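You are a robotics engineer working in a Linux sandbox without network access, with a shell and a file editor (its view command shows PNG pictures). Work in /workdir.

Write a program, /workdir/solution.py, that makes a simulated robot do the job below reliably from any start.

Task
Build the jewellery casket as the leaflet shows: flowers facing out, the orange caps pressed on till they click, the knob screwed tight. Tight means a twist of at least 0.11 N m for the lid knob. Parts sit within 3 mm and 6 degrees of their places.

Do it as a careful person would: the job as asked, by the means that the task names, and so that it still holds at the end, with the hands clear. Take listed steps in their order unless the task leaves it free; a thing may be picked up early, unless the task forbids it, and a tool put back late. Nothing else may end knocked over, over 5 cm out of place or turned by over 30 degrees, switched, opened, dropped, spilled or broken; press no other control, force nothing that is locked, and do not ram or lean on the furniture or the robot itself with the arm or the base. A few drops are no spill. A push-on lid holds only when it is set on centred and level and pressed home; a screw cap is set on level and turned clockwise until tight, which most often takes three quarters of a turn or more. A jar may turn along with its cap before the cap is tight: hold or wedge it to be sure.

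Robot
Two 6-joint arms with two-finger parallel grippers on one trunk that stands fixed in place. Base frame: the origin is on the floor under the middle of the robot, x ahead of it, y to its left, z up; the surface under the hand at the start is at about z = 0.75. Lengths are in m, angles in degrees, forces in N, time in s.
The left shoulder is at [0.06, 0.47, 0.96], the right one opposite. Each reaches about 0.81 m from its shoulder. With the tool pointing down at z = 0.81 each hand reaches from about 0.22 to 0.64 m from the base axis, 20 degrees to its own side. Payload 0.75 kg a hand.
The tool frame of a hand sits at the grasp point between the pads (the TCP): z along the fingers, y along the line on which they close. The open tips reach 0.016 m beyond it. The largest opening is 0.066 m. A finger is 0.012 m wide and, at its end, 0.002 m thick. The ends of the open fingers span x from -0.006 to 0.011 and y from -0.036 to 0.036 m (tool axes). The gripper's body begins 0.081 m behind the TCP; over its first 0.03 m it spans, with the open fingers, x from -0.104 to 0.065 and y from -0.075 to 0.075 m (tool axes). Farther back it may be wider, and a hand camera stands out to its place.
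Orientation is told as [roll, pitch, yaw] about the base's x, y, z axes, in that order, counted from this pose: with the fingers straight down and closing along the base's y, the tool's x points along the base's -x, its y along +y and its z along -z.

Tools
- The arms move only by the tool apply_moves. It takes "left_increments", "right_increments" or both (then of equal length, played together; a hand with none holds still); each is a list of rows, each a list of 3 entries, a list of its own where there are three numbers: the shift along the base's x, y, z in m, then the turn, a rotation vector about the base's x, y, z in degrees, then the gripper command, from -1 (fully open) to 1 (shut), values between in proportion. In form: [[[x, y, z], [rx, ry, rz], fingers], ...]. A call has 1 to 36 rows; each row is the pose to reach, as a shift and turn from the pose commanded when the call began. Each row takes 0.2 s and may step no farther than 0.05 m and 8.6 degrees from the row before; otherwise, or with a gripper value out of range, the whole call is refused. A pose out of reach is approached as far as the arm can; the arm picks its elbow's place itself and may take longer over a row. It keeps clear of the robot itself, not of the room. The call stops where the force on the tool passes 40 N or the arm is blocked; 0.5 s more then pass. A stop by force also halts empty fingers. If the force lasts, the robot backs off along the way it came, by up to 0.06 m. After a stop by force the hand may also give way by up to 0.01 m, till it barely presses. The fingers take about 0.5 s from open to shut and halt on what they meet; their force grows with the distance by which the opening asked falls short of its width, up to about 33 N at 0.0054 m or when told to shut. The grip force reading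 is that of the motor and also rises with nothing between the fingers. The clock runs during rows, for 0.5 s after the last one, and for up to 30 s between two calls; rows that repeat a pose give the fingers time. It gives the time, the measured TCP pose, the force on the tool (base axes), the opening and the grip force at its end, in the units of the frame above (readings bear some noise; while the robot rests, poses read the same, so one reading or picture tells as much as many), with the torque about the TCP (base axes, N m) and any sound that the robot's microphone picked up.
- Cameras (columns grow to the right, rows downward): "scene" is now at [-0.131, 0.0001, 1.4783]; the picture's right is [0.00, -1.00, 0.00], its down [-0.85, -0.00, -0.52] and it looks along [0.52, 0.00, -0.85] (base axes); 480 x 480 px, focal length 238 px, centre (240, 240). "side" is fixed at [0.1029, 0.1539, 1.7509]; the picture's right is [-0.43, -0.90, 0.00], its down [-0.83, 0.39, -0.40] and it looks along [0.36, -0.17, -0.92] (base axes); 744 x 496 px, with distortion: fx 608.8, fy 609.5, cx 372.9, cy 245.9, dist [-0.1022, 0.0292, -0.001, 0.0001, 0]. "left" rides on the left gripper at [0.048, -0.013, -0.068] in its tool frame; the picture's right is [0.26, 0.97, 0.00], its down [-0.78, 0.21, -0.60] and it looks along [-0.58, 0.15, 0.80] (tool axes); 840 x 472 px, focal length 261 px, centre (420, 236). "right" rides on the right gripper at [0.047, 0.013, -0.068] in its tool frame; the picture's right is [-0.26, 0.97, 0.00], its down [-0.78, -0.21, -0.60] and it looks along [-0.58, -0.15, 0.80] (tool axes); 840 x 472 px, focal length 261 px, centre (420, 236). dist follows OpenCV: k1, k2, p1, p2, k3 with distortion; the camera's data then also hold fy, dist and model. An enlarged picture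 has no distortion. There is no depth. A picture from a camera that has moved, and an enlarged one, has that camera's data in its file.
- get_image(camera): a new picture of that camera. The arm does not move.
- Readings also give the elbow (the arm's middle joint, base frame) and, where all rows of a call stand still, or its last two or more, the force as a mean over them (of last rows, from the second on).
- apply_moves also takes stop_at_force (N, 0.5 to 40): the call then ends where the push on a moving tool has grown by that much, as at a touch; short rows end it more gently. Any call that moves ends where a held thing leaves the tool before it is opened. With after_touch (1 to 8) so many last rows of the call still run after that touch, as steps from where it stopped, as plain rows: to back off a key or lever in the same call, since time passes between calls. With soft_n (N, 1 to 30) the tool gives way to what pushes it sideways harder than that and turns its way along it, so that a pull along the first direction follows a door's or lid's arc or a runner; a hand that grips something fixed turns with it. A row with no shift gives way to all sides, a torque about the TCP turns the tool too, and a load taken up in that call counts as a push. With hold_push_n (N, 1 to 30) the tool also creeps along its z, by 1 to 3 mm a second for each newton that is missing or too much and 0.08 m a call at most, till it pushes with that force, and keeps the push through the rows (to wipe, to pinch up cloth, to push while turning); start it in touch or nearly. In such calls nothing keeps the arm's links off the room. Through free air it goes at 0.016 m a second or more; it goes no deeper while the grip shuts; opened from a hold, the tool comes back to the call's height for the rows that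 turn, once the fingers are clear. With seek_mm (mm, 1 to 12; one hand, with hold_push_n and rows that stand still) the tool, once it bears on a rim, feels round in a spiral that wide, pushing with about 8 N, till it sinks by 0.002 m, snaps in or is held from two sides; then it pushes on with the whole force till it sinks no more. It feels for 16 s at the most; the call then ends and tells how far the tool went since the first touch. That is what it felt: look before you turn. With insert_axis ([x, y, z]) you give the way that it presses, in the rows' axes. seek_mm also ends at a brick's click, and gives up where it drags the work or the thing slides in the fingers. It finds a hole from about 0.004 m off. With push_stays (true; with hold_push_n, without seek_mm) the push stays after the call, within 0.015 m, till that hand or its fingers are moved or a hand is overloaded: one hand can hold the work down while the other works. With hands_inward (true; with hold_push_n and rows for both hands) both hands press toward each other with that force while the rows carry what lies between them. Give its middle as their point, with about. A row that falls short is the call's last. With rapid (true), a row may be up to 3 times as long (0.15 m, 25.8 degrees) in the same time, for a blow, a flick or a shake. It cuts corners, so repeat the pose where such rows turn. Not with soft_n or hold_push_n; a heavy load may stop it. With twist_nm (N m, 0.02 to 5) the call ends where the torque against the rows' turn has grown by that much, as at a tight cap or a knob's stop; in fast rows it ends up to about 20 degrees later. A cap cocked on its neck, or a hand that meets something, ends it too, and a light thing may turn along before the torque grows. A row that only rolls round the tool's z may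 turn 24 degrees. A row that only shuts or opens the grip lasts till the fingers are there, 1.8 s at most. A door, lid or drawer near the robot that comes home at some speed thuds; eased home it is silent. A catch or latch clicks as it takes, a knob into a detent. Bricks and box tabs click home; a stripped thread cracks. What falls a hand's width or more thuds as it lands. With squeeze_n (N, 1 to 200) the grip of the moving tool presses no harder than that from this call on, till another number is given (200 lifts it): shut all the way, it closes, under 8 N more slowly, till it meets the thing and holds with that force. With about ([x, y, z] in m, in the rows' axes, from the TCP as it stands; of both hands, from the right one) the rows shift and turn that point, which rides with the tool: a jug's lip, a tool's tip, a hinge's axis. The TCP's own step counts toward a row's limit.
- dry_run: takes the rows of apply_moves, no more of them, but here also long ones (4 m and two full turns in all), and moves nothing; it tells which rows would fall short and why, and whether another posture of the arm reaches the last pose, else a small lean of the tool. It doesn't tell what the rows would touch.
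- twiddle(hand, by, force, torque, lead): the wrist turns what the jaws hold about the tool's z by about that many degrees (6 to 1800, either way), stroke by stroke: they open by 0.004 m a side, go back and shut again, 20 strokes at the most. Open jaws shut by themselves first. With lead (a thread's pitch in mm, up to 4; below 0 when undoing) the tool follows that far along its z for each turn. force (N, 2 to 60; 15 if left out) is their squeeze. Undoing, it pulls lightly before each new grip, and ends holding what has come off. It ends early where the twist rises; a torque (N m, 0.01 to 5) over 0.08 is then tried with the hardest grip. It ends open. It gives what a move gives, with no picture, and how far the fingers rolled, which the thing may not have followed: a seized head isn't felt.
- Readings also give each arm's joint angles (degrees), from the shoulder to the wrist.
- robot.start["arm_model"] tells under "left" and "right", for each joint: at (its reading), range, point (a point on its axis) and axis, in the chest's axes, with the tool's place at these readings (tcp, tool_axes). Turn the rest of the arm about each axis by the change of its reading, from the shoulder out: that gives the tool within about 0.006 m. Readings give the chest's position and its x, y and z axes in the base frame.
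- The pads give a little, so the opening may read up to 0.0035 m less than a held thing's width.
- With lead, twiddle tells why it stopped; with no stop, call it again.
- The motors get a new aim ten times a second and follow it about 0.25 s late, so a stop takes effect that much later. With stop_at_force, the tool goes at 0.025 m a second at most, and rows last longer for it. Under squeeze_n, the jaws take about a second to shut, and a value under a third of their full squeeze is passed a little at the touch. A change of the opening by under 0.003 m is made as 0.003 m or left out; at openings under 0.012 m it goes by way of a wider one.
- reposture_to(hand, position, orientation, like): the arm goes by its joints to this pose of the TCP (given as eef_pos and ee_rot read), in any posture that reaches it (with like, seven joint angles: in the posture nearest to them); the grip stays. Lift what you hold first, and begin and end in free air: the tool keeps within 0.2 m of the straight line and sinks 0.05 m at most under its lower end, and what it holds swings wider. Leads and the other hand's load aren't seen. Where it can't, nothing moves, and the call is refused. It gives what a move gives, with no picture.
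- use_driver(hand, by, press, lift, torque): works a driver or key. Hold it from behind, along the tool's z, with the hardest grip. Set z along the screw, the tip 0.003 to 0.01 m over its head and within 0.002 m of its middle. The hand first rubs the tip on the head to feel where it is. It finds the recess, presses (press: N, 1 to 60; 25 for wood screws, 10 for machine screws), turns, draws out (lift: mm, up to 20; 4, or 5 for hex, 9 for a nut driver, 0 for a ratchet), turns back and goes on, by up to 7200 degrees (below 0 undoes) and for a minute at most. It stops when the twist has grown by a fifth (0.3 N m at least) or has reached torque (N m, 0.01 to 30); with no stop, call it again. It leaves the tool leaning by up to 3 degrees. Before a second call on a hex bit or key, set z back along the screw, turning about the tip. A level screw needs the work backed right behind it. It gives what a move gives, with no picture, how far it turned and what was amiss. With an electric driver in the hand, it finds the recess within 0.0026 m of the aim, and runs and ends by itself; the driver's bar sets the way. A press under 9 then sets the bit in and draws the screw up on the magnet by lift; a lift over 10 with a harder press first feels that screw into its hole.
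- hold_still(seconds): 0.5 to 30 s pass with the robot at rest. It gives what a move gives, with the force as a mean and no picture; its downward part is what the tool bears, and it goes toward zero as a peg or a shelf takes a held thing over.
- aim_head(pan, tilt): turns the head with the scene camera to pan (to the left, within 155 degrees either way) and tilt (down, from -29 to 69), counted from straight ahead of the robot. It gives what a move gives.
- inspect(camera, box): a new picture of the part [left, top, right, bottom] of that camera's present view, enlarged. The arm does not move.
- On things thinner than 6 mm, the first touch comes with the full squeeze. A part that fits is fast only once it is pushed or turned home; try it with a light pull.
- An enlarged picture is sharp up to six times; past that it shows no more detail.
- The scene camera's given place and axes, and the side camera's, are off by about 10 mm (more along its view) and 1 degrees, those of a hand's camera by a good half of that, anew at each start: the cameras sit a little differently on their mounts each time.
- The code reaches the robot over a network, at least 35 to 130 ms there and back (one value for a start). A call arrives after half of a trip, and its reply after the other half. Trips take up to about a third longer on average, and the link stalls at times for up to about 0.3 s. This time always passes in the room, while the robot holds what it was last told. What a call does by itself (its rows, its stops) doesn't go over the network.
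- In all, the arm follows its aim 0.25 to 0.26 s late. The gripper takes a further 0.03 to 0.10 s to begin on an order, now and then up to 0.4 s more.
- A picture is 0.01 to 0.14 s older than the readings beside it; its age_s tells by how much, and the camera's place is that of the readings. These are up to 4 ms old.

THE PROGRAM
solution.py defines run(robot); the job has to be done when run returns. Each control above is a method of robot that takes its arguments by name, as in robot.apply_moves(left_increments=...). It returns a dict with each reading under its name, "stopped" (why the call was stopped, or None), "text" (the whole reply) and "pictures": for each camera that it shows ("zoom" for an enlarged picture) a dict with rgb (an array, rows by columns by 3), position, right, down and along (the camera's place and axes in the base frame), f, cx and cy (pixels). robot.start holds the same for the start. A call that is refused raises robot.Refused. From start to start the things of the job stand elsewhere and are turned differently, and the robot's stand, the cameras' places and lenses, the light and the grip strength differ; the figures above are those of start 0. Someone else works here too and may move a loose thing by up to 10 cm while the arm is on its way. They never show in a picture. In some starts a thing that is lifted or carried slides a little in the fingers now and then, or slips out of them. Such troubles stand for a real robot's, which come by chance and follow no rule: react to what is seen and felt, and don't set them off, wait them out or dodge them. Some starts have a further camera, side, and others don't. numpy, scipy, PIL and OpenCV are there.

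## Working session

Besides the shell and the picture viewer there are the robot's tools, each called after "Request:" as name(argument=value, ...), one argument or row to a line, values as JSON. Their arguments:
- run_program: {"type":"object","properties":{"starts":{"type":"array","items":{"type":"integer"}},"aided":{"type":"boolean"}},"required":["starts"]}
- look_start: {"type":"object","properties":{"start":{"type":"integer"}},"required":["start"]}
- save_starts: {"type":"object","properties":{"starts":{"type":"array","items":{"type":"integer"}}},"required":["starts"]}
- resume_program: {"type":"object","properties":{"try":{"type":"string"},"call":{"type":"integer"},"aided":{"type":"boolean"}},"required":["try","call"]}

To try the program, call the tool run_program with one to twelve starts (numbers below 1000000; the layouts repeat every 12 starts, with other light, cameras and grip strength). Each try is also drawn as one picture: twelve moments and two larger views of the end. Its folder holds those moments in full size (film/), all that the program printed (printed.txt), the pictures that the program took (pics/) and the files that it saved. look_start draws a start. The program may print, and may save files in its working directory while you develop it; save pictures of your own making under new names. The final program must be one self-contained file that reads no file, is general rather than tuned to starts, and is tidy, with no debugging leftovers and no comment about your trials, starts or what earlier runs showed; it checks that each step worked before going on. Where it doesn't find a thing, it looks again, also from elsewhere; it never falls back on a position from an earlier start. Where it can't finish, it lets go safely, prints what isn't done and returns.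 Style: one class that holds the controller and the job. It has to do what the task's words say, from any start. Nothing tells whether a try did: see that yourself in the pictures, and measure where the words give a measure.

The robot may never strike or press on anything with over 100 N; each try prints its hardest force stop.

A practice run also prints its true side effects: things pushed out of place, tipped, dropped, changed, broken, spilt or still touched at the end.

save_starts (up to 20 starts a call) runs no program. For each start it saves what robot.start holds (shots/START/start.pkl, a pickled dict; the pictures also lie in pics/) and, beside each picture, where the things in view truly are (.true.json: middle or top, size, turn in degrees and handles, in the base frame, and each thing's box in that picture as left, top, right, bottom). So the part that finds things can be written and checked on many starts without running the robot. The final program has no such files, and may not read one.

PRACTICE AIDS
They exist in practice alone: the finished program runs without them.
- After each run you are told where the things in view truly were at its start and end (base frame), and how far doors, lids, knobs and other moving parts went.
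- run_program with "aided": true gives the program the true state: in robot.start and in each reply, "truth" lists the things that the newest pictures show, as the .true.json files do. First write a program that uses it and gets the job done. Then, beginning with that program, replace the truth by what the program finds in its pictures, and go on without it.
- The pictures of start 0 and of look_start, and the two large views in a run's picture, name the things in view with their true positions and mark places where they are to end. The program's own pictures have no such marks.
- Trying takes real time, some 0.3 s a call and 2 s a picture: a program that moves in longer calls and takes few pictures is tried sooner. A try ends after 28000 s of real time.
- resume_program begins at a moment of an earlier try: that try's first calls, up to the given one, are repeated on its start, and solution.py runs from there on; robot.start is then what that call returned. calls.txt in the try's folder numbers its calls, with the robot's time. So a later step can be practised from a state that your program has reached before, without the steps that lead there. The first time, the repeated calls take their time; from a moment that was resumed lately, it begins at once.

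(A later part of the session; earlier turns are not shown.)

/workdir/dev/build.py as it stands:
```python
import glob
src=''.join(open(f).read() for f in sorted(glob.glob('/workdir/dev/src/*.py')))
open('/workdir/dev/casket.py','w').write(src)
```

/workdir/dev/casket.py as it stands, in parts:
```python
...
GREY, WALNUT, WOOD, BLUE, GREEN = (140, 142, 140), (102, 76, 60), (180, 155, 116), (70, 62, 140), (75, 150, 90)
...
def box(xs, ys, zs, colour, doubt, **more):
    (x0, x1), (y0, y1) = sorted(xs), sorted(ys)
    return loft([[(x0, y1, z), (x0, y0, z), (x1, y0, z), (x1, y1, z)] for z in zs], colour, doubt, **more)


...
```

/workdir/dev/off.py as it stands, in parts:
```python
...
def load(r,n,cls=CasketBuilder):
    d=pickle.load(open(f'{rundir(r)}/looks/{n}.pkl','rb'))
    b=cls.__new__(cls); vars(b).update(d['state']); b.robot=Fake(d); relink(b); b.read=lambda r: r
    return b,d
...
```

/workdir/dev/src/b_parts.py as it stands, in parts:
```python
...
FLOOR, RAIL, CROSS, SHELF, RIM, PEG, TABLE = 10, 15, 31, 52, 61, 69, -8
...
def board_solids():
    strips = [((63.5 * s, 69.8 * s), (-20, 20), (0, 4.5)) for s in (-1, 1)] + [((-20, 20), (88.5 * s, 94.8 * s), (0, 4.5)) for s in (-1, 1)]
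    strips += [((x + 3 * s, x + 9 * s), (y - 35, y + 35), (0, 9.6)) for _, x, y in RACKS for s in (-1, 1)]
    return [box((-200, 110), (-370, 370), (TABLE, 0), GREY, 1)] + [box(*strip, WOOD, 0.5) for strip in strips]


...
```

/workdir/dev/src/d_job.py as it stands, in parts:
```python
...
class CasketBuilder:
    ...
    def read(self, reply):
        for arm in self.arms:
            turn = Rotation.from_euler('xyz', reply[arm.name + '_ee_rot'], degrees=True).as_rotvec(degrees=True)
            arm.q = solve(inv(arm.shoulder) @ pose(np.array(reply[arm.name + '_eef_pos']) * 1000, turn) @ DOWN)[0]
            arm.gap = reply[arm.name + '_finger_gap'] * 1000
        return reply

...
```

```bash
cd /workdir/dev; sed -n 400,770p src/d_job.py; cat dbg.py sl.py
```

```text
            self.travel(arm, rest)

    def visit(self, arm, T, opening=None):
        """Brings the tool to T from wherever it is, with the other arm out of the way."""
        self.park(self.arms[arm.side > 0])
        self.travel(arm, self.angles(arm, T), opening)

    def grip(self, arm, opening, **options):
        arm.opening = opening
        return self.read(self.robot.apply_moves(**{arm.name + '_increments': [[[0, 0, 0], [0, 0, 0], 1 - 2 * opening / OPEN]] * 2}, **options))

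    def viewpoint(self, arm, point, distance, way=None):
        """A tool pose that suits the arm and from which its camera sees the point, if possible along the way (or against it)."""
        tools = np.array([pinch(point, 0, yaw, lean) @ pose((-15, 0, 16 - distance)) for yaw in range(0, 360, 20) for lean in range(-30, 61, 10)])
        sight = unit(point - (tools @ arm.mount)[:, :3, 3])
        costs = self.strain(arm, tools) + (12 * (1 + sight[:, 2]) if way is None else 12 * (1 - np.abs(sight @ way)))
        balls, solids = self.bulk(arm, OPEN), self.scenery() + SURROUNDINGS
        for k in np.argsort(costs):
            if np.isfinite(costs[k]) and clearance(carry_balls(tools[k], balls), solids) > 18:
                return tools[k]
        return None

    # Planning

    def grip_costs(self, arm, kind):
        """What speaks against each grip of a part, the more if the hand's camera cannot see a plate's near end."""
        if kind.style != 'plate':
            return kind.costs
        view = Bag(f=261, c=np.array([420, 236]), up=Z)
        ends = [carry(inv(G @ arm.mount), [(0, np.sign(G[1, 0]) * kind.half, z) for z in (0, kind.height)]) for G in kind.grips]
        uv = project(view, np.vstack(ends))
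        hidden = (uv[:, 1] < 12) | (cast(view, moved(finger_solids(5), inv(arm.mount)), uv + [0, 10])[1] >= 0)
        return kind.costs + hidden.reshape(-1, 2) @ [2.5, 0.7]

    def spots(self, thing):
        """Poses on the board in which the thing could be set down to be taken up anew."""
        kind, solids, poses = thing.kind, self.scenery(thing)[1:], []
        for x, y in product((-165, -135, -105), range(-270, 151, 35)):
            for yaw in range(0, 360, 360 if kind.tilts else 30):
                T = pose((x, y, 0), Z * yaw)
                if carry(T, kind.corners)[:, 0].min() > -195 and clearance(carry_balls(T, kind.balls), solids) > 14:
                    poses.append(T)
                    poses += [grounded(kind, T @ pose(turn=Z * way) @ pose(turn=Y * tilt)) for tilt in kind.tilts for way in range(0, 360, 30)]
        return poses

    def stances(self, kind, poses, rises):
        """All ways in which an arm can hold a part at the poses and so much higher, as far as its reach and the table allow."""
        big = hand_balls(OPEN, self.arms[0].mount[:3, 3])
        big = big[big[:, 3] > 14]
        upward = np.einsum('pi,gij->pgj', poses[:, 2], kind.grips)
        at, grip = np.nonzero((upward[..., 2] < -0.45) & (np.abs(upward[..., 1]) < 0.2))
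        clear = (upward[at, grip, :3] @ big[:, :3].T + upward[at, grip, 3:] - big[:, 3]).min(1) > TABLE
        at, grip = at[clear], grip[clear]
        tools = poses[at] @ kind.grips[grip]
        raised = tools + np.outer(rises[at], pose(Z) - np.eye(4)).reshape(-1, 4, 4)
        cost = np.array([self.strain(arm, tools) + self.strain(arm, raised) + self.grip_costs(arm, kind)[grip]
                         for arm in self.arms]) / 2
        arm, k = np.nonzero(np.isfinite(cost))
        return Bag(arm=arm, at=at[k], tool=tools[k], cost=cost[arm, k], hold=2 * kind.classes[grip[k]] + arm)

    def plan(self, thing, seat, spots=()):
        """The next leg on a thing's best way to its seat, if need be over spots where it is put down and taken anew.

        A plate may be let go a little above its seat, to slide the rest of the way.
        """
        kind = thing.kind
        turns = (0, 180) if kind.style == 'plate' and not kind.painted else (0,)
        goals = [(seat @ pose(turn=Z * turn), drop) for turn in turns for drop in ((0, 5, 10) if kind.style == 'plate' else (0,))]
        poses = np.array([thing.T] + [lifted(self.target(kind, S), drop) for S, drop in goals] + list(spots))
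        tolls = np.r_[np.inf, [drop / 3 for _, drop in goals], [3] * len(spots)]
        is_goal = (np.arange(len(poses)) > 0) & (np.arange(len(poses)) <= len(goals))
        ways = self.stances(kind, poses, np.where(is_goal & (kind.style == 'plate'), 65, 30))
        solids = moved(BOARD[:1] + SURROUNDINGS[:1], pose(-4 * Z)) + self.scenery(thing)[1:] + SURROUNDINGS[1:]
        balls, checked = [hand_balls(kind.width + 14, arm.mount[:3, 3]) for arm in self.arms], set()
        while True:
            value = np.where(is_goal, 0, np.inf)
            for _ in range(4 if len(spots) else 1):
                arrive = ways.cost + (value + tolls)[ways.at]
                leave = ways.cost + least(ways.hold, arrive, 2 * len(kind.grips))[ways.hold]
                value = np.where(is_goal, 0, least(ways.at, leave, len(poses)))
            if not np.isfinite(value[0]):
                return None
            route, here = [], 0
            while not is_goal[here] and len(route) < 8:
                route.append(np.where(ways.at == here, leave, np.inf).argmin())
                route.append(np.where(ways.hold == ways.hold[route[-1]], arrive, np.inf).argmin())
                here = ways.at[route[-1]]
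            if checked.issuperset(route):
                grip, stop = inv(thing.T) @ ways.tool[route[0]], ways.at[route[1]]
                S, drop = goals[stop - 1] if is_goal[stop] else (None, 0)
                to = ways.tool[route[1]] @ inv(grip)
                return Bag(thing=thing, arm=self.arms[ways.arm[route[0]]], grip=grip, to=to, drop=drop, cost=value[0],
                           seat=None if S is None else S @ inv(poses[stop]) @ to)
            for k in set(route) - checked:
                room = clearance(carry_balls(ways.tool[k], balls[ways.arm[k]]), solids)
                ways.cost[k] += np.inf if room < 1.5 else (max(6 - room, 0) / 3) ** 2
                checked.add(k)

    def best_leg(self, kind, seat):
        legs = [leg for leg in (self.plan(thing, seat) for thing in self.loose(kind)) if leg]
        if min([leg.cost for leg in legs], default=np.inf) > 5:
            legs = [leg for leg in (self.plan(thing, seat, self.spots(thing)) for thing in self.loose(kind)) if leg]
        return min(legs, key=lambda leg: leg.cost, default=None)

    # Handling

    @staticmethod
    def holds(arm):
        return max(arm.load.kind.width - 5.5, 1.5) < arm.gap < arm.load.kind.width + 3

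    def pick(self, leg):
        """Takes a thing up, unless it turns out to lie otherwise than the leg was planned for. Tells whether it did."""
        arm, thing, kind, planned = leg.arm, leg.thing, leg.thing.kind, leg.thing.T

        def grip():
            if kind.style == 'barrel':
                return pose(self.middle(thing) - carry(planned, Z * kind.height / 2)) @ planned @ leg.grip
            return thing.T @ leg.grip

        self.visit(arm, lifted(grip(), 45), OPEN)
        self.locate(arm, thing)
        change = np.abs(twist(inv(planned) @ thing.T))
        if not thing.sure and kind.style == 'barrel':
            self.examine(arm, thing)
            return False
        if np.linalg.norm(self.middle(thing) - carry(planned, Z * kind.height / 2)) > 8 or planned[:3, 2] @ thing.T[:3, 2] < 0.99 or (
                kind.style != 'barrel' and change[5] > 8):
            return False
        self.move(arm, lifted(grip(), 24), opening=kind.width + 24)
        close = spread((1, 1, 0.6), (1, 1, 0.5) if kind.style == 'lid' else (0.2, 0.5, 0.5))
        if not self.measure(self.look(arm, thing), thing, close):
            raise Setback(f'the {kind.name} is not where it was')
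        self.move(arm, lifted(grip(), 8), opening=kind.width + 14)
        self.settle(arm, grip(), speed=4)
        self.grip(arm, SHUT)
        self.measure(self.look(arm, thing), thing, spread((1.5, 0.7, 0.3), (0.15, 3, 1.5)) if kind.style == 'plate' else spread(1, 2))
        thing.T, arm.load = inv(self.tool(arm)) @ thing.T, thing
        self.check_grip(arm)
        self.move(arm, lifted(self.tool(arm), 28), speed=7, free=False)
        self.check_grip(arm)
        return True

    def examine(self, arm, thing):
        """Looks at a lying cap or knob from one of its ends, to see whether that is the one with the hole."""
        T = self.viewpoint(arm, self.middle(thing), 70, thing.T[:3, 2])
        if T is not None:
            self.visit(arm, T)
            self.locate(arm, thing)

    def release(self, arm, seat=None):
        thing = arm.load
        T = self.place(thing)
        thing.T, thing.seat, arm.load = T if seat is None else inv(self.frame()) @ T, seat, None
        self.grip(arm, thing.kind.width + 14)
        self.move(arm, lifted(self.tool(arm), 45), speed=10)

    def check_grip(self, arm):
        if not self.holds(arm):
            name = arm.load.kind.name
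            self.release(arm)
            raise Setback(f'the {name} is not in the hand')

    def check_load(self, arm, close=True):
        """Looks how the held thing lies in the fingers, and where the frame and the part that it goes onto are."""
        view, thing = self.look(arm, close=close), arm.load
        self.check_grip(arm)
        if close and thing.kind.host:
            self.measure(view, self.host(thing.kind), spread((0.5, 0.7, 0.2), (0.2, 1, 0.3)))
        pads = inv(thing.T) @ pose((3, 0, 13))
        if thing.kind.style == 'barrel':
            view = self.enlarge(view, carry(self.place(thing), Z * thing.kind.height / 2), 1.2 * thing.kind.width)
        if not any(self.measure(view, thing, spread(shift, turn, pads)) for shift, turn in (((1, 0.4, 1), (2.5, 2.5, 1.5)), ((4, 1, 4), (6, 12, 5)))):
            raise Setback(f'the {thing.kind.name} is not seen in the hand')

    def steer(self, arm, T, **more):
        """Moves the held thing to T."""
        return self.move(arm, T @ inv(arm.load.T), **more)

    def sway(self, arm, T, step, force):
        """Aims the held thing at T and works the step's point to and fro along its ways, about its pivot if it has one."""
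        q = self.angles(arm, T @ inv(arm.load.T))
        poses, local = chain(q), inv(self.base(arm)) @ T
        lever = levers(poses, carry(local, step.point)) - (0 if step.pivot is None else levers(poses, carry(local, step.pivot)))
        phase, path = np.arange(1, 10) * np.pi / 3, np.tile(q, (11, 1))
        for way, swings in zip(step.ways, (np.sin(phase), np.cos(phase))):
            torque = lever @ local[:3, :3] @ way
            give = torque / STIFFNESS * [1, 0, 0, 1, 1, 1]
            path[:9] += np.outer(swings * np.minimum(np.linspace(3, 0.4, 9), 1), give * (force + (0.4 + force) / np.radians(give @ torque)))
        self.play(arm, path, free=False)

    def lower(self, arm, T, step, stride=2.0, patience=3):
        """Lowers the held thing to T, watching the step's point, in strides too short to press hard. Tells whether it got there."""
        stalls = 0
        for _ in range(40):
            left = carry(self.place(arm.load), step.point)[2] - carry(T, step.point)[2]
            self.check_grip(arm)
            if left < 0.7 or stalls > patience:
                return left < 0.7
            aim = lifted(T, max(left - (2.0 if stalls else stride), -0.3))
            if stalls:
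                self.sway(arm, aim, step, 0.35 * stalls)
            else:
                self.steer(arm, aim, speed=3, free=False)
            gained = left - carry(self.place(arm.load), step.point)[2] + carry(T, step.point)[2]
            stalls = 0 if gained > 0.4 * min(left, 2.0 if stalls else stride) else stalls + 1
        return False

    def line_up(self, arm, T, points, height, within):
        """Brings the held thing down to so high over T, with the points on it within so much (its x and y) of their places."""
        for k in range(7):
            miss = (carry(self.place(arm.load), points) - carry(T, points)) @ T[:3, :3]
            over = miss[:, 2].min()
            if (np.abs(miss[:, :2]) < np.add(within, 0.03 * k)).all() and over < height + 1.2:
                return
            self.steer(arm, lifted(T, max(height, min(over - 0.3, (over + height) / 2))), speed=4)

    def enter(self, arm, seat, mouth, within, *steps):
        """Leads the held thing into an opening that it meets at the pose mouth, and on by the steps; all count from the seat."""
        kind, points = arm.load.kind, [step.point for step in steps]
        for attempt in range(6):
            self.steer(arm, lifted(self.target(kind, seat) @ mouth, 7), speed=5)
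            self.check_load(arm)
            T = self.target(kind, seat) @ pose(self.rng.normal(0, 0.1 * attempt, 3) * [1, 1, 0])
            self.line_up(arm, T @ mouth, points, 2, within)
            if all(self.lower(arm, T @ step.T, step) for step in steps):
                self.check_load(arm)
                if (carry(self.place(arm.load), points) - carry(T @ steps[-1].T, points))[:, 2].max() < 2:
                    return
            self.steer(arm, lifted(self.place(arm.load), 12), speed=5, free=False)
        raise Setback(f'the {kind.name} does not go in')

    def set_down(self, arm, T):
        """Puts the held thing down on the board."""
        thing = arm.load
        self.visit(arm, lifted(T, 30) @ inv(thing.T))
        self.check_load(arm, close=False)
        self.steer(arm, lifted(T, 7), speed=8)
        self.steer(arm, lifted(T, 3))
        self.lower(arm, lifted(T, -2), stage(np.eye(4)), patience=0)
        self.release(arm)
        if thing.kind.style == 'barrel':
            middle, axis = self.middle(thing), thing.T[:3, 2]
            thing.T = grounded(thing.kind, along(middle, Z if axis[2] > 0.9 else unit(axis * [1, 1, 0])) @ pose(-Z * thing.kind.height / 2))
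        else:
            thing.T = pose(thing.T[:3, 3] * [1, 1, 0], Z * np.degrees(np.arctan2(thing.T[1, 0], thing.T[0, 0])))

    # Fitting

    def slide_in(self, arm, seat, drop):
        """Slides the held plate into its seat, one lower corner ahead of the other."""
        kind = arm.load.kind
        end = np.sign(inv(arm.load.T)[1, 0])
        first, second = Y * end * kind.half, -Y * end * kind.half

        def at(height, slant=0, inward=0):
            return pose((0, -end * inward, height - FLOOR)) @ about(first, -X * end * np.degrees(slant / kind.half / 2))

        def sink(height, stride):
            if not self.lower(arm, self.target(kind, seat) @ at(height), stage(np.eye(4), ways=(X, Y)), stride):
                raise Setback(f'the {kind.name} is stuck')

        self.visit(arm, self.target(kind, seat) @ at(RIM + 22, 5, 1.2) @ inv(arm.load.T))
        self.check_load(arm)
        if kind.painted:
            self.enter(arm, seat, at(RIM, 5, 1.2), (0.3, 0.6), stage(at(RIM - 3, 5, 1.2), first), stage(at(RIM - 8, 5, -0.8), second, pivot=first))
        else:
            self.enter(arm, seat, at(RIM, 3, 1.5), (0.8, 0.8), stage(at(RIM - 2, 3, 1.5), first, (Y,)), stage(at(RIM - 6, 3, -0.5), second, (Y,)))
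        if kind.name == 'long divider':
            sink(RAIL + 12, 7)
            first, second = first * 0.87, second * 0.87
            self.enter(arm, seat, at(RAIL, 2.5), (0.3, 1), stage(at(RAIL - 2.5, 2.5), first), stage(at(FLOOR + 1), second, pivot=first))
        elif kind.name == 'short divider':
            self.line_up(arm, self.target(kind, seat) @ at(SHELF), [np.zeros(3)], 2, 0.4)
            sink(SHELF - 4, 2)
            sink(CROSS + 10, 5)
            self.enter(arm, seat, at(CROSS), (0.35, 0.35), stage(at(CROSS - 5), ways=(X, Y)))
        sink(FLOOR + drop + 7, 6)
        self.lower(arm, self.target(kind, seat) @ at(FLOOR + drop), stage(np.eye(4)), 3, 1)

    def press(self, arm, T, force, rows=3):
        """Presses the held thing, which is at T, straight down."""
        q = self.angles(arm, T @ inv(arm.load.T))
        poses = chain(q)
        give = levers(poses, carry(poses[6], arm.load.T[:3, 3])) @ -Z / STIFFNESS
        return self.play(arm, [q] * (rows + 1), push=[give * f for f in (*np.linspace(arm.force, force, rows + 1)[1:], force)], free=False)

    def press_on(self, arm, seat):
        """Sets the held cap on its peg and presses until it clicks."""
        kind = arm.load.kind
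        self.visit(arm, lifted(self.target(kind, seat), 30) @ inv(arm.load.T))
        self.check_load(arm)
        self.enter(arm, seat, pose(Z * (PEG - RIM)), 0.6, stage(pose(Z * 5), ways=(X, Y)))
        T, arm.force = self.place(arm.load), 0
        for force in (4, 8, 12, 16, 20, 24, 28, 32, 0):
            self.press(arm, pose(Z * min(self.place(arm.load)[2, 3] - T[2, 3], 0)) @ T, force)
            arm.force = force

    def lay_in(self, arm, seat):
        """Lays the held lid between the panels."""
        kind = arm.load.kind
        self.visit(arm, lifted(self.target(kind, seat), 45) @ inv(arm.load.T))
        self.check_load(arm)
        corners = [(x, y, 0) for x in (-40, 40) for y in (-65, 65)]
        self.enter(arm, seat, pose(Z * (RIM - SHELF)), 0.6, *[stage(pose(Z * 2), point, (X, Y)) for point in [np.zeros(3)] + corners])
        self.lower(arm, self.target(kind, seat), stage(np.eye(4)), patience=0)

    def screw_on(self, arm, seat):
        kind = arm.load.kind
        self.visit(arm, lifted(self.target(kind, seat), 30) @ inv(arm.load.T))
        self.check_load(arm)
        self.enter(arm, seat, pose(Z * 8), 0.5, stage(pose(Z * 7), ways=(X, Y)))

    def seated(self, arm, thing):
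        """Tells whether a thing that was just let go is seen to be in its seat."""
        thing.T = thing.seat.copy()
        found = self.measure(self.look(arm, thing, close=True), thing, spread((0.7, 1, 2), (1, 1.5, 0.4)))
        miss = np.abs(twist(inv(thing.seat) @ thing.T))
        return found and miss[:3].max() < 2.5 and miss[3:].max() < 4

    # The job

    def prepare(self):
        self.survey()
        for arm in self.arms:
            for distance in (190, 150, 170):
                self.visit(arm, self.viewpoint(arm, np.array([-20, 70 * arm.side, 20]), distance))
                if self.find_mount(arm) and self.look(arm).located:
                    break
            else:
                raise Unfinished(f'the {arm.name} camera could not be calibrated')

    def fit_part(self, kind, seat):
        """Brings a part of a kind to the seat."""
        for _ in range(12):
            leg = self.best_leg(kind, seat)
            if leg is None:
                break
            if not self.pick(leg):
                continue
            if leg.seat is None:
                self.set_down(leg.arm, leg.to)
                continue
            if kind.style == 'plate':
                self.slide_in(leg.arm, leg.seat, leg.drop)
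            else:
                {'cap': self.press_on, 'lid': self.lay_in, 'knob': self.screw_on}[kind.name](leg.arm, leg.seat)
            self.release(leg.arm, leg.seat)
            if self.seated(leg.arm, leg.thing):
                return
            break
        raise Unfinished(f'a {kind.name} is not fitted')

    def build(self):
        for kind in KINDS.values():
            if kind.style != 'plate' and self.free_seats(kind):
                self.survey()
            while self.free_seats(kind):
                legs = [(self.best_leg(kind, seat), seat) for seat in self.free_seats(kind)]
                self.fit_part(kind, max(legs, key=lambda pair: pair[0].cost if pair[0] else 0)[1])


def run(robot):
    builder = CasketBuilder(robot)
    builder.prepare()
    builder.build()
"""Development harness: logs everything the builder does."""
import sys, os, pickle, time, traceback, copy, shutil
import casket
from casket import *
np.set_printoptions(precision=2, suppress=True, linewidth=220)

def strip(reply, pics=False):
    return {k: v for k, v in reply.items() if pics or k not in ('pictures', 'arm_model')}

class Proxy:
    def __init__(self, robot, log, first=0):
        self._r, self.start, self.Refused, self.n, self.log = robot, robot.start, robot.Refused, first, log
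        self.clock = 0; self.truth = robot.start.get('truth'); self.last = None; self.calls = open('calls.pkl', 'ab')
    def __getattr__(self, name):
        def call(**kw):
            try: r = getattr(self._r, name)(**kw)
            except self.Refused as e:
                self.log('REFUSED', name, e); raise
            self.n += 1; self.last = r
            self.clock = r.get('clock', self.clock)
            if r.get('truth'): self.truth = r['truth']
            pickle.dump((self.n, name, kw, strip(r)), self.calls); self.calls.flush()
            if r.get('stopped'): self.log('STOPPED', name, r['stopped'])
            for line in r.get('text', '').split('\n'):
                if 'sound' in line.lower() or 'hear' in line.lower(): self.log('SOUND', line)
            return r
        return call

def draw(v, found, path, title='', image=None):
    im = (np.clip((v.image if image is None else image) / 255, 0, 1) ** 0.8 * 255).astype(np.uint8).copy()
    m = found.marks
    if len(m.points):
        uv = project(v, m.points) + (m.normals * m.shift[:, None] if hasattr(m, 'shift') else 0)
        for i, p in enumerate(uv):
            cv2.circle(im, tuple(np.round(p * 16).astype(int)), 14, (0, 255, 0) if hasattr(m, 'trust') and m.trust[i] > .2 else (255, 0, 255), -1, cv2.LINE_AA, 4)
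    cv2.putText(im, title, (4, 14), cv2.FONT_HERSHEY_SIMPLEX, 0.45, (255, 255, 0), 1, cv2.LINE_AA)
    if path: cv2.imwrite(path, im[..., ::-1], [cv2.IMWRITE_JPEG_QUALITY, 90])
    return im

def state(b):
    return {k: v for k, v in vars(b).items() if k not in ('robot', 'file', 'depth')}

def relink(b):
    for t in b.things: t.kind = KINDS.get(t.kind.name, t.kind)

def fmt(x):
    if isinstance(x, np.ndarray): return 'T' + str(twist(x)) if x.shape == (4, 4) else str(x) if x.size < 10 else f'<{x.shape}>'
    if isinstance(x, Bag):
        if hasattr(x, 'kind'): return x.kind.name
        if hasattr(x, 'name'): return x.name
        if hasattr(x, 'image'): return 'view'
        return '{' + ' '.join(f'{k}={fmt(v)}' for k, v in vars(x).items()) + '}'
    if isinstance(x, (list, tuple)): return '[' + ','.join(fmt(v) for v in x) + ']' if len(x) < 7 else f'<{len(x)}>'
    if isinstance(x, (float, np.floating)): return f'{x:.2f}'
    if callable(x): return 'fn'
    return str(x)

class Debug(CasketBuilder):
    depth = 0
    def __init__(self, robot, resume=None):
        self.file = open('log.txt', 'a')
        for d in ('fits', 'looks', 'cp'): os.makedirs(d, exist_ok=True)
        shutil.copy(casket.__file__, 'casket_used.py')
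        if resume:
            self.robot = Proxy(robot, self.log, resume[1])
            vars(self).update(pickle.load(open(f'/workdir/runs/{resume[0]}/cp/{resume[1]}.pkl', 'rb'))); relink(self)
        else:
            super().__init__(Proxy(robot, self.log))
    def log(self, *a):
        print(f'{self.robot.n:4d} {self.robot.clock:6.1f}', ' ' * self.depth, *[fmt(x) for x in a], file=self.file, flush=True)
    def checkpoint(self):
        pickle.dump(state(self), open(f'cp/{self.robot.n}.pkl', 'wb')); self.log('CHECKPOINT', self.robot.n)
    def picture(self, camera, region=None):
        v = super().picture(camera, region); self.nfit = 0
        pickle.dump(dict(state=state(self), camera=camera, region=region, reply=self.robot.last, truth=self.robot.truth), open(f'looks/{self.robot.n}.pkl', 'wb'))
        return v
    def fit(self, view, solids, T, cov, others, *a, **k):
        t0 = time.process_time()
        f = super().fit(view, solids, T, cov, others, *a, **k)
        view.nfit = self.nfit = getattr(self, 'nfit', 0) + 1
        txt = f'share {f.share:.2f} n {f.count} d {twist(inv(T) @ f.T)} sd {np.sqrt(np.diag(f.cov))}'
        draw(view, f, f'fits/{self.robot.n}_{view.nfit}.jpg', f'{self.robot.n}_{view.nfit} ' + txt)
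        self.log(f'fit{view.nfit}', txt)
        return f
    def look(self, arm, *a, **k):
        v = super().look(arm, *a, **k)
        self.log('look', arm.name, v.located, 'site', self.belief[:4], 'frame', self.belief[4:7], 'off', self.belief[arm.slots])
        return v
    def play(self, arm, path, *a, **k):
        q0 = self.joints(arm)
        r = super().play(arm, path, *a, **k)
        want, now = self.base(arm) @ chain(path[-1])[6], self.tool(arm)
        H = arm.load.T if arm.load else np.eye(4)
        self.log(f'play {len(path)}', 'at', (now @ H)[:3, 3], 'miss', (now @ H)[:3, 3] - (want @ H)[:3, 3], twist(now @ inv(want))[3:], 'dq', self.joints(arm) - path[-1],
                 'F', np.array(r[arm.name + '_ft_force']).round(0), f'gap {arm.gap:.1f}')
        return r
    def truths(self):
        site = inv(pose(self.belief[:3], self.belief[3] * Z))
        return [(t['name'], carry(site, np.array(t['centre']) * 1000), t['yaw'], t['tilt']) for t in self.robot.truth or []]

def traced(name, before=None):
    def wrap(self, *a, **k):
        if before: before(self)
        self.log('>', name, *a, *[f'{n}={fmt(v)}' for n, v in k.items()]); self.depth += 1
        try: r = getattr(CasketBuilder, name)(self, *a, **k)
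        finally: self.depth -= 1
        if r is not None and not isinstance(r, dict): self.log('<', name, r)
        return r
    setattr(Debug, name, wrap)

QUIET = 'read base joints tool frame place solids resting scenery as_view picture fit look play move angles bulk grip_costs spots holds register steer park strain stances loose free_seats host target check_grip plan measure restart visit grip travel'.split()
SAVE = 'fit_part pick slide_in set_down press_on lay_in screw_on survey'.split()
for name, f in list(vars(CasketBuilder).items()):
    if callable(f) and not name.startswith('_') and name not in QUIET and not isinstance(f, staticmethod):
        traced(name, (lambda s: s.checkpoint()) if name in SAVE else None)

def main(robot, job, resume=None):
    b = Debug(robot, resume)
    try: job(b)
    except Exception:
        b.log(traceback.format_exc()); print(traceback.format_exc()[-120:])
    b.checkpoint()
import sys,glob,re
for r in sys.argv[1].split(','):
  for run in sorted(glob.glob(f'/workdir/runs/{r}*')):
    L=open(run+'/log.txt').read().split('\n'); out=[]; print('==',run[14:])
    for l in L:
        m=re.match(r'\s*(\d+)\s+([\d.]+)\s+(.*)',l)
        if not m:
            if 'Error' in l or 'Unfinished' in l or 'Setback' in l: out.append('\n!! '+l.strip()[:150])
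            continue
        n,t,x=m.groups(); w=x.split()
        if x.startswith('> fit_part'): out.append(f'\n[{n} {float(t):.0f}s] '+' '.join(w[2:4] if w[2] in('long','short') else w[2:3])+':')
        elif x.startswith('> pick'): out.append(f'pick@{n}'+re.search(r'arm=(\w)',x).group(1))
        elif x.startswith('< pick False'): out.append('replan')
        elif re.match(r'> (set_down|enter|examine|survey|press_on|screw_on|lay_in|slide_in|seek|recover|stroke|tamp)',x): out.append(w[1]+'@'+n)
        elif x.startswith('> sway'): out.append('~')
        elif x.startswith('< lower False'): out.append('STUCK@'+n)
        elif x.startswith('< seated'): out.append(x[2:]+'@'+n)
        elif re.match('STOPPED|SOUND|REFUSED|SETBACK|NOTE',x): out.append(f'<{n} {x[:90]}>')
        elif x.startswith('fit') and len(sys.argv)>2 and float(w[2])<float(sys.argv[2]): out.append(f'(fit {n}_{w[0][3:]} {w[2]})')
    print(' '.join(out).replace('~ ~','~~').replace('~ ~','~~'))
```

View /workdir/start0/pics/000_side.png

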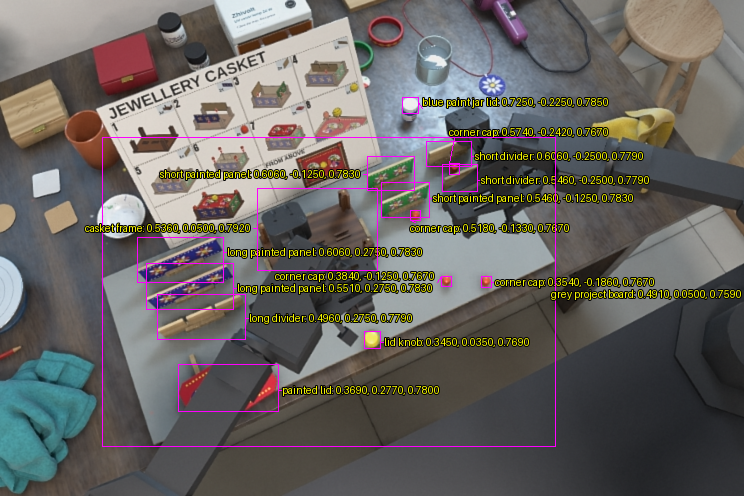

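```bash
cd /workdir; ls runs; python3 -c "
import json
d=json.load(open('shots/0/pics/000_scene.true.json'))
for t in (d if isinstance(d,list) else d.get('things',d)): print(t)
" | cut -c1-260; cat dev/off.py; cat dev/show.py dev/raw.py
```

```text
002_start0
003_start5
004_start5
005_start5
005_start9
006_start5
007_start5
007_start7
008_start5
008_start7
009_start5
009_start7
010_start5
010_start7
011_start2
011_start9
{'name': 'long painted panel', 'centre': [0.606, 0.275, 0.783], 'size': [0.141, 0.005, 0.051], 'yaw': -90.0, 'tilt': 0, 'foot_top_z': [0.758, 0.809], 'box': [152, 169, 190, 179]}
{'name': 'long painted panel', 'centre': [0.551, 0.275, 0.783], 'size': [0.141, 0.005, 0.051], 'yaw': -90.0, 'tilt': 0, 'foot_top_z': [0.758, 0.809], 'box': [150, 178, 188, 189]}
{'name': 'short painted panel', 'centre': [0.606, -0.125, 0.783], 'size': [0.091, 0.005, 0.051], 'yaw': -90.0, 'tilt': 0, 'foot_top_z': [0.758, 0.809], 'box': [258, 169, 279, 179]}
{'name': 'short painted panel', 'centre': [0.546, -0.125, 0.783], 'size': [0.091, 0.005, 0.051], 'yaw': -90.0, 'tilt': 0, 'foot_top_z': [0.758, 0.809], 'box': [258, 180, 282, 190]}
{'name': 'long divider', 'centre': [0.496, 0.275, 0.779], 'size': [0.143, 0.005, 0.042], 'yaw': -90.0, 'tilt': 0, 'foot_top_z': [0.758, 0.8], 'box': [147, 191, 187, 199]}
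{'name': 'short divider', 'centre': [0.606, -0.25, 0.779], 'size': [0.093, 0.005, 0.042], 'yaw': -90.0, 'tilt': 0, 'foot_top_z': [0.758, 0.8], 'box': [287, 171, 307, 179]}
{'name': 'short divider', 'centre': [0.546, -0.25, 0.779], 'size': [0.093, 0.005, 0.042], 'yaw': -90.0, 'tilt': 0, 'foot_top_z': [0.758, 0.8], 'box': [289, 181, 314, 190]}
{'name': 'painted lid', 'centre': [0.369, 0.277, 0.78], 'size': [0.143, 0.093, 0.025], 'yaw': 99.0, 'tilt': 0, 'foot_top_z': [0.768, 0.793], 'box': [141, 210, 182, 236]}
{'name': 'corner cap', 'centre': [0.518, -0.133, 0.767], 'size': [0.016, 0.016, 0.018], 'yaw': 121.0, 'tilt': 0, 'foot_top_z': [0.758, 0.776]}
{'name': 'corner cap', 'centre': [0.354, -0.186, 0.767], 'size': [0.016, 0.016, 0.018], 'yaw': -172.0, 'tilt': 0, 'foot_top_z': [0.758, 0.776]}
{'name': 'corner cap', 'centre': [0.384, -0.125, 0.767], 'size': [0.016, 0.016, 0.018], 'yaw': 76.0, 'tilt': 0, 'foot_top_z': [0.758, 0.776]}
{'name': 'corner cap', 'centre': [0.574, -0.242, 0.767], 'size': [0.016, 0.016, 0.018], 'yaw': 154.0, 'tilt': 0, 'foot_top_z': [0.758, 0.776]}
{'name': 'lid knob', 'centre': [0.345, 0.035, 0.769], 'size': [0.026, 0.026, 0.022], 'yaw': -127.0, 'tilt': 0, 'foot_top_z': [0.758, 0.78], 'box': [225, 225, 232, 233]}
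{'name': 'grey project board', 'centre': [0.491, 0.05, 0.759], 'size': [0.74, 0.31, 0.018], 'yaw': -90.0, 'tilt': 0, 'foot_top_z': [0.75, 0.768], 'box': [122, 172, 327, 233]}
{'name': 'casket frame', 'centre': [0.536, 0.05, 0.792], 'size': [0.174, 0.124, 0.069], 'yaw': -90.0, 'tilt': 0, 'foot_top_z': [0.758, 0.827], 'box': [203, 169, 248, 203]}
{'name': 'blue paint jar lid', 'centre': [0.725, -0.225, 0.785], 'size': [0.03, 0.03, 0.01], 'yaw': -80.0, 'tilt': 0, 'foot_top_z': [0.78, 0.79]}
"""Offline helpers: rebuild the builder at a logged picture."""
import sys,glob,pickle
from dbg import *
class Fake:
    class Refused(Exception): pass
    def __init__(s,d): s.d=d; s.n=0; s.clock=0; s.truth=d['truth']
    def get_image(s,**k): return s.d['reply']
    inspect=get_image
    def hold_still(s,**k): return None
def rundir(r): return glob.glob(f'/workdir/runs/{r}*')[0]
def pics(r): return sorted(int(os.path.basename(f)[:-4]) for f in glob.glob(rundir(r)+'/looks/*.pkl'))
def load(r,n,cls=CasketBuilder):
    d=pickle.load(open(f'{rundir(r)}/looks/{n}.pkl','rb'))
    b=cls.__new__(cls); vars(b).update(d['state']); b.robot=Fake(d); relink(b); b.read=lambda r: r
    return b,d
def armof(b,d): return {a.name:a for a in b.arms}.get(d['camera'])
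def sheet(ims,cols=2,sc=1):
    ims=[cv2.resize(i,None,fx=sc,fy=sc,interpolation=cv2.INTER_CUBIC if sc>1 else cv2.INTER_AREA) for i in ims]
    h=max(i.shape[0] for i in ims);w=max(i.shape[1] for i in ims)
    W=np.zeros((h*((len(ims)+cols-1)//cols),w*cols,3),np.uint8)
    for k,i in enumerate(ims): W[k//cols*h:k//cols*h+i.shape[0],k%cols*w:k%cols*w+i.shape[1]]=i
    cv2.imwrite('/tmp/s.png',W[...,::-1])
import json
def layout(n):
    """true things of a layout in board axes"""
    tr={}
    for f in glob.glob(f'/workdir/shots/{n%12}/pics/*.true.json'):
        for x in json.load(open(f))['things']: tr[(x['name'],tuple(x['centre']))]=x
    t=list(tr.values()); F=[np.array(x['centre']) for x in t if x['name']=='casket frame'][0]*1e3; F[2]=758
    return F,[(x['name'],np.array(x['centre'])*1e3-F,x['yaw']+90,x['tilt']) for x in t]
import sys,glob,cv2,numpy as np
run=glob.glob('/workdir/runs/'+sys.argv[1]+'*')[0]
names=sys.argv[2].split(','); cols=int(sys.argv[3]) if len(sys.argv)>3 else 2; sc=float(sys.argv[4]) if len(sys.argv)>4 else 1
ims=[cv2.imread(f'{run}/fits/{n}.jpg') for n in names]
if len(sys.argv)>5:
    l,t,r,b=map(int,sys.argv[5].split(',')); ims=[i[t:b,l:r] for i in ims]
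ims=[cv2.resize(i,None,fx=sc,fy=sc,interpolation=cv2.INTER_CUBIC if sc>1 else cv2.INTER_AREA) for i in ims]
h=max(i.shape[0] for i in ims);w=max(i.shape[1] for i in ims)
W=np.zeros((h*((len(ims)+cols-1)//cols),w*cols,3),np.uint8)
for k,i in enumerate(ims): W[k//cols*h:k//cols*h+i.shape[0],k%cols*w:k%cols*w+i.shape[1]]=i
cv2.imwrite('/tmp/s.png',W)
import sys,glob,cv2,pickle,numpy as np
from casket import Bag
# raw.py run:n,run:n cols scale [crop]
ims=[]
for it in sys.argv[1].split(','):
    r,n=it.split(':'); d=pickle.load(open(glob.glob(f'/workdir/runs/{r}*')[0]+f'/looks/{n}.pkl','rb'))
    ims.append(list(d['reply']['pictures'].values())[0]['rgb'][...,::-1])
cols=int(sys.argv[2]); sc=float(sys.argv[3])
if len(sys.argv)>4:
    l,t,r,b=map(int,sys.argv[4].split(',')); ims=[i[t:b,l:r] for i in ims]
ims=[cv2.resize(i,None,fx=sc,fy=sc,interpolation=cv2.INTER_CUBIC if sc>1 else cv2.INTER_AREA) for i in ims]
h=max(i.shape[0] for i in ims);w=max(i.shape[1] for i in ims)
W=np.zeros((h*((len(ims)+cols-1)//cols),w*cols,3),np.uint8)
for k,i in enumerate(ims): W[k//cols*h:k//cols*h+i.shape[0],k%cols*w:k%cols*w+i.shape[1]]=i
cv2.imwrite('/tmp/s.png',W)
```

```bash
cd /workdir/dev; python3 - <<'E'
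s=open('src/b_parts.py').read()
s=s.replace("""    return [box((-200, 110), (-370, 370), (TABLE, 0), GREY, 1)]""","""    strips += [((-172, -93), (y - 4, y + 4), (0, 10)) for y in (183, 267)]
    return [box((-200, 110), (-370, 370), (TABLE, 0), GREY, 1)]""")
open('src/b_parts.py','w').write(s)
E
python3 build.py; python3 -c "import casket"
```

```text
(no output)
```

Request:
run_program(
  starts=[5,7],
  aided=true,
)

```text
start 5: the program ran to its end; ended at 850 s after 613 calls; force stops 2, the hardest at 44 N; side effects: casket ball is still touched; picture: runs/012_start5/film.png
truly, at the start (base frame, m): long painted panel middle [0.506, 0.325, 0.783], turned -90.0 degrees; long painted panel middle [0.451, 0.325, 0.783], turned -90.0 degrees; short painted panel middle [0.506, -0.075, 0.783], turned -90.0 degrees; short painted panel middle [0.446, -0.075, 0.783], turned -90.0 degrees; long divider middle [0.396, 0.325, 0.779], turned -90.0 degrees; short divider middle [0.506, -0.2, 0.779], turned -90.0 degrees; short divider middle [0.446, -0.2, 0.779], turned -90.0 degrees; painted lid middle [0.308, 0.304, 0.78], turned -105.0 degrees; corner cap middle [0.301, -0.224, 0.767], turned 123.0 degrees; corner cap middle [0.398, -0.124, 0.767], turned 71.0 degrees; corner cap middle [0.334, 0.013, 0.767], turned -95.0 degrees; corner cap middle [0.357, -0.025, 0.767], turned 34.0 degrees; lid knob middle [0.348, -0.088, 0.769], turned -174.0 degrees; grey project board middle [0.391, 0.1, 0.759], turned -90.0 degrees; casket frame middle [0.436, 0.1, 0.792], turned -90.0 degrees; casket leaflet middle [0.64, 0.13, 0.874], turned -90.0 degrees
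truly, at the end (base frame, m): long painted panel middle [0.487, 0.102, 0.793], turned 90.0 degrees; long painted panel middle [0.387, 0.101, 0.793], turned -90.0 degrees; short painted panel middle [0.437, 0.026, 0.793], turned 0.0 degrees; short painted panel middle [0.437, 0.177, 0.793], turned -180.0 degrees; long divider middle [0.437, 0.102, 0.789], turned 90.0 degrees; short divider middle [0.437, 0.128, 0.789], turned 0.0 degrees; short divider middle [0.437, 0.077, 0.789], turned 0.0 degrees; painted lid middle [0.308, 0.305, 0.78], turned -105.0 degrees; corner cap middle [0.301, -0.223, 0.767], turned 123.0 degrees; corner cap middle [0.477, 0.173, 0.828], turned 2.0 degrees; corner cap middle [0.487, 0.026, 0.829], turned 82.0 degrees; corner cap middle [0.387, 0.026, 0.829], turned 38.0 degrees; lid knob middle [0.348, -0.087, 0.769], turned -174.0 degrees; casket frame middle [0.437, 0.101, 0.792], turned -90.0 degrees; grey project board middle [0.391, 0.101, 0.759], turned -90.0 degrees; casket leaflet middle [0.64, 0.13, 0.874], turned -90.0 degrees
k.py", line 53, in _answer
Refused: row 1 steps farther than a row can; nothing moved

start 7: the program ran to its end; ended at 537 s after 374 calls; force stops 0; side effects: none; picture: runs/012_start7/film.png
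truly, at the start (base frame, m): long painted panel middle [0.506, 0.375, 0.783], turned -90.0 degrees; long painted panel middle [0.451, 0.375, 0.783], turned -90.0 degrees; short painted panel middle [0.506, -0.025, 0.783], turned -90.0 degrees; short painted panel middle [0.446, -0.025, 0.783], turned -90.0 degrees; long divider middle [0.396, 0.375, 0.779], turned -90.0 degrees; short divider middle [0.506, -0.15, 0.779], turned -90.0 degrees; short divider middle [0.446, -0.15, 0.779], turned -90.0 degrees; painted lid middle [0.289, 0.354, 0.78], turned -56.0 degrees; corner cap middle [0.324, -0.182, 0.767], turned -95.0 degrees; corner cap middle [0.395, -0.2, 0.767], turned -118.0 degrees; corner cap middle [0.326, 0.06, 0.767], turned 23.0 degrees; corner cap middle [0.414, -0.053, 0.767], turned 73.0 degrees; lid knob middle [0.289, 0.021, 0.769], turned -177.0 degrees; casket frame middle [0.436, 0.15, 0.792], turned -90.0 degrees; grey project board middle [0.391, 0.15, 0.759], turned -90.0 degrees; blue paint jar lid middle [0.625, -0.125, 0.785], turned -80.0 degrees
truly, at the end (base frame, m): long painted panel middle [0.486, 0.151, 0.793], turned 91.0 degrees; long painted panel middle [0.385, 0.149, 0.793], turned -89.0 degrees; short painted panel middle [0.437, 0.074, 0.793], turned 1.0 degrees; short painted panel middle [0.434, 0.225, 0.793], turned -179.0 degrees; long divider middle [0.435, 0.15, 0.789], turned -89.0 degrees; short divider middle [0.505, -0.15, 0.779], turned -90.0 degrees; short divider middle [0.436, 0.125, 0.789], turned 1.0 degrees; painted lid middle [0.288, 0.354, 0.78], turned -56.0 degrees; corner cap middle [0.323, -0.182, 0.767], turned -95.0 degrees; corner cap middle [0.394, -0.2, 0.767], turned -118.0 degrees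; corner cap middle [0.325, 0.06, 0.767], turned 24.0 degrees; corner cap middle [0.413, -0.053, 0.767], turned 73.0 degrees; lid knob middle [0.288, 0.021, 0.769], turned -177.0 degrees; casket frame middle [0.435, 0.15, 0.792], turned -89.0 degrees; grey project board middle [0.39, 0.15, 0.759], turned -90.0 degrees; casket leaflet middle [0.64, 0.18, 0.874], turned -90.0 degrees
1266, in fit_part
    raise Unfinished(f'a {kind.name} is not fitted')
casket.Unfinished: a short divider is not fitted
```

```bash
cd /workdir/dev; python3 sl.py 012 0.4
```

```text
== 012_start5
survey@0 
[14 29s] long panel: pick@14l slide_in@28 enter@32 ~~ seated True@63 
[63 99s] long panel: pick@63l slide_in@76 enter@79 ~~~~ seated True@114 
[114 165s] short panel: pick@114l slide_in@129 enter@132 seated True@160 
[160 222s] short panel: pick@160r set_down@173 STUCK@182 pick@184l slide_in@197 enter@200 ~ seated True@234 
[234 329s] long divider: pick@234l slide_in@246 enter@250 ~~ enter@270 seated True@288 
[288 397s] short divider: pick@288r set_down@302 STUCK@310 pick@312l slide_in@325 enter@328 ~~~ enter@349 ~~~ STUCK@376 seated True@380 
[380 531s] short divider: pick@380r set_down@393 pick@403l slide_in@416 enter@419 ~~ enter@444 ~ seated True@469 survey@469 
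[473 662s] cap: pick@473l press_on@486 enter@491 <506 SOUND heard: snap> <511 STOPPED apply_moves stopped in row 4 (left hand): the force on the tool passed its limit a> seated True@517 
[517 718s] cap: pick@517l press_on@533 enter@537 ~ <552 SOUND heard: snap> seated True@562 
[562 775s] cap: pick@562l press_on@577 enter@582 ~~~~~~ <611 STOPPED apply_moves stopped in row 3 (left hand): the force on the tool passed its limit a> <612 REFUSED apply_moves row 1 steps farther than a row can; nothing moved>
== 012_start7
survey@0 
[14 28s] long panel: pick@14l slide_in@27 enter@31 ~~ STUCK@59 seated True@63 
[63 100s] long panel: pick@63l slide_in@76 enter@79 ~~ seated True@111 
[111 161s] short panel: pick@111l slide_in@124 enter@127 ~~~~ seated True@162 
[162 235s] short panel: pick@162l (fit 168_1 0.36) (fit 175_1 0.25) slide_in@176 enter@180 ~~~~~~ STUCK@217 seated True@221 
[221 323s] long divider: pick@221l slide_in@235 enter@238 enter@257 ~~~ seated True@279 
[279 395s] short divider: pick@279r set_down@292 STUCK@300 pick@302l slide_in@317 enter@320 ~~~~ enter@351 ~~ seated False@374 
!! raise Unfinished(f'a {kind.name} is not fitted') 
!! casket.Unfinished: a short divider is not fitted
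```

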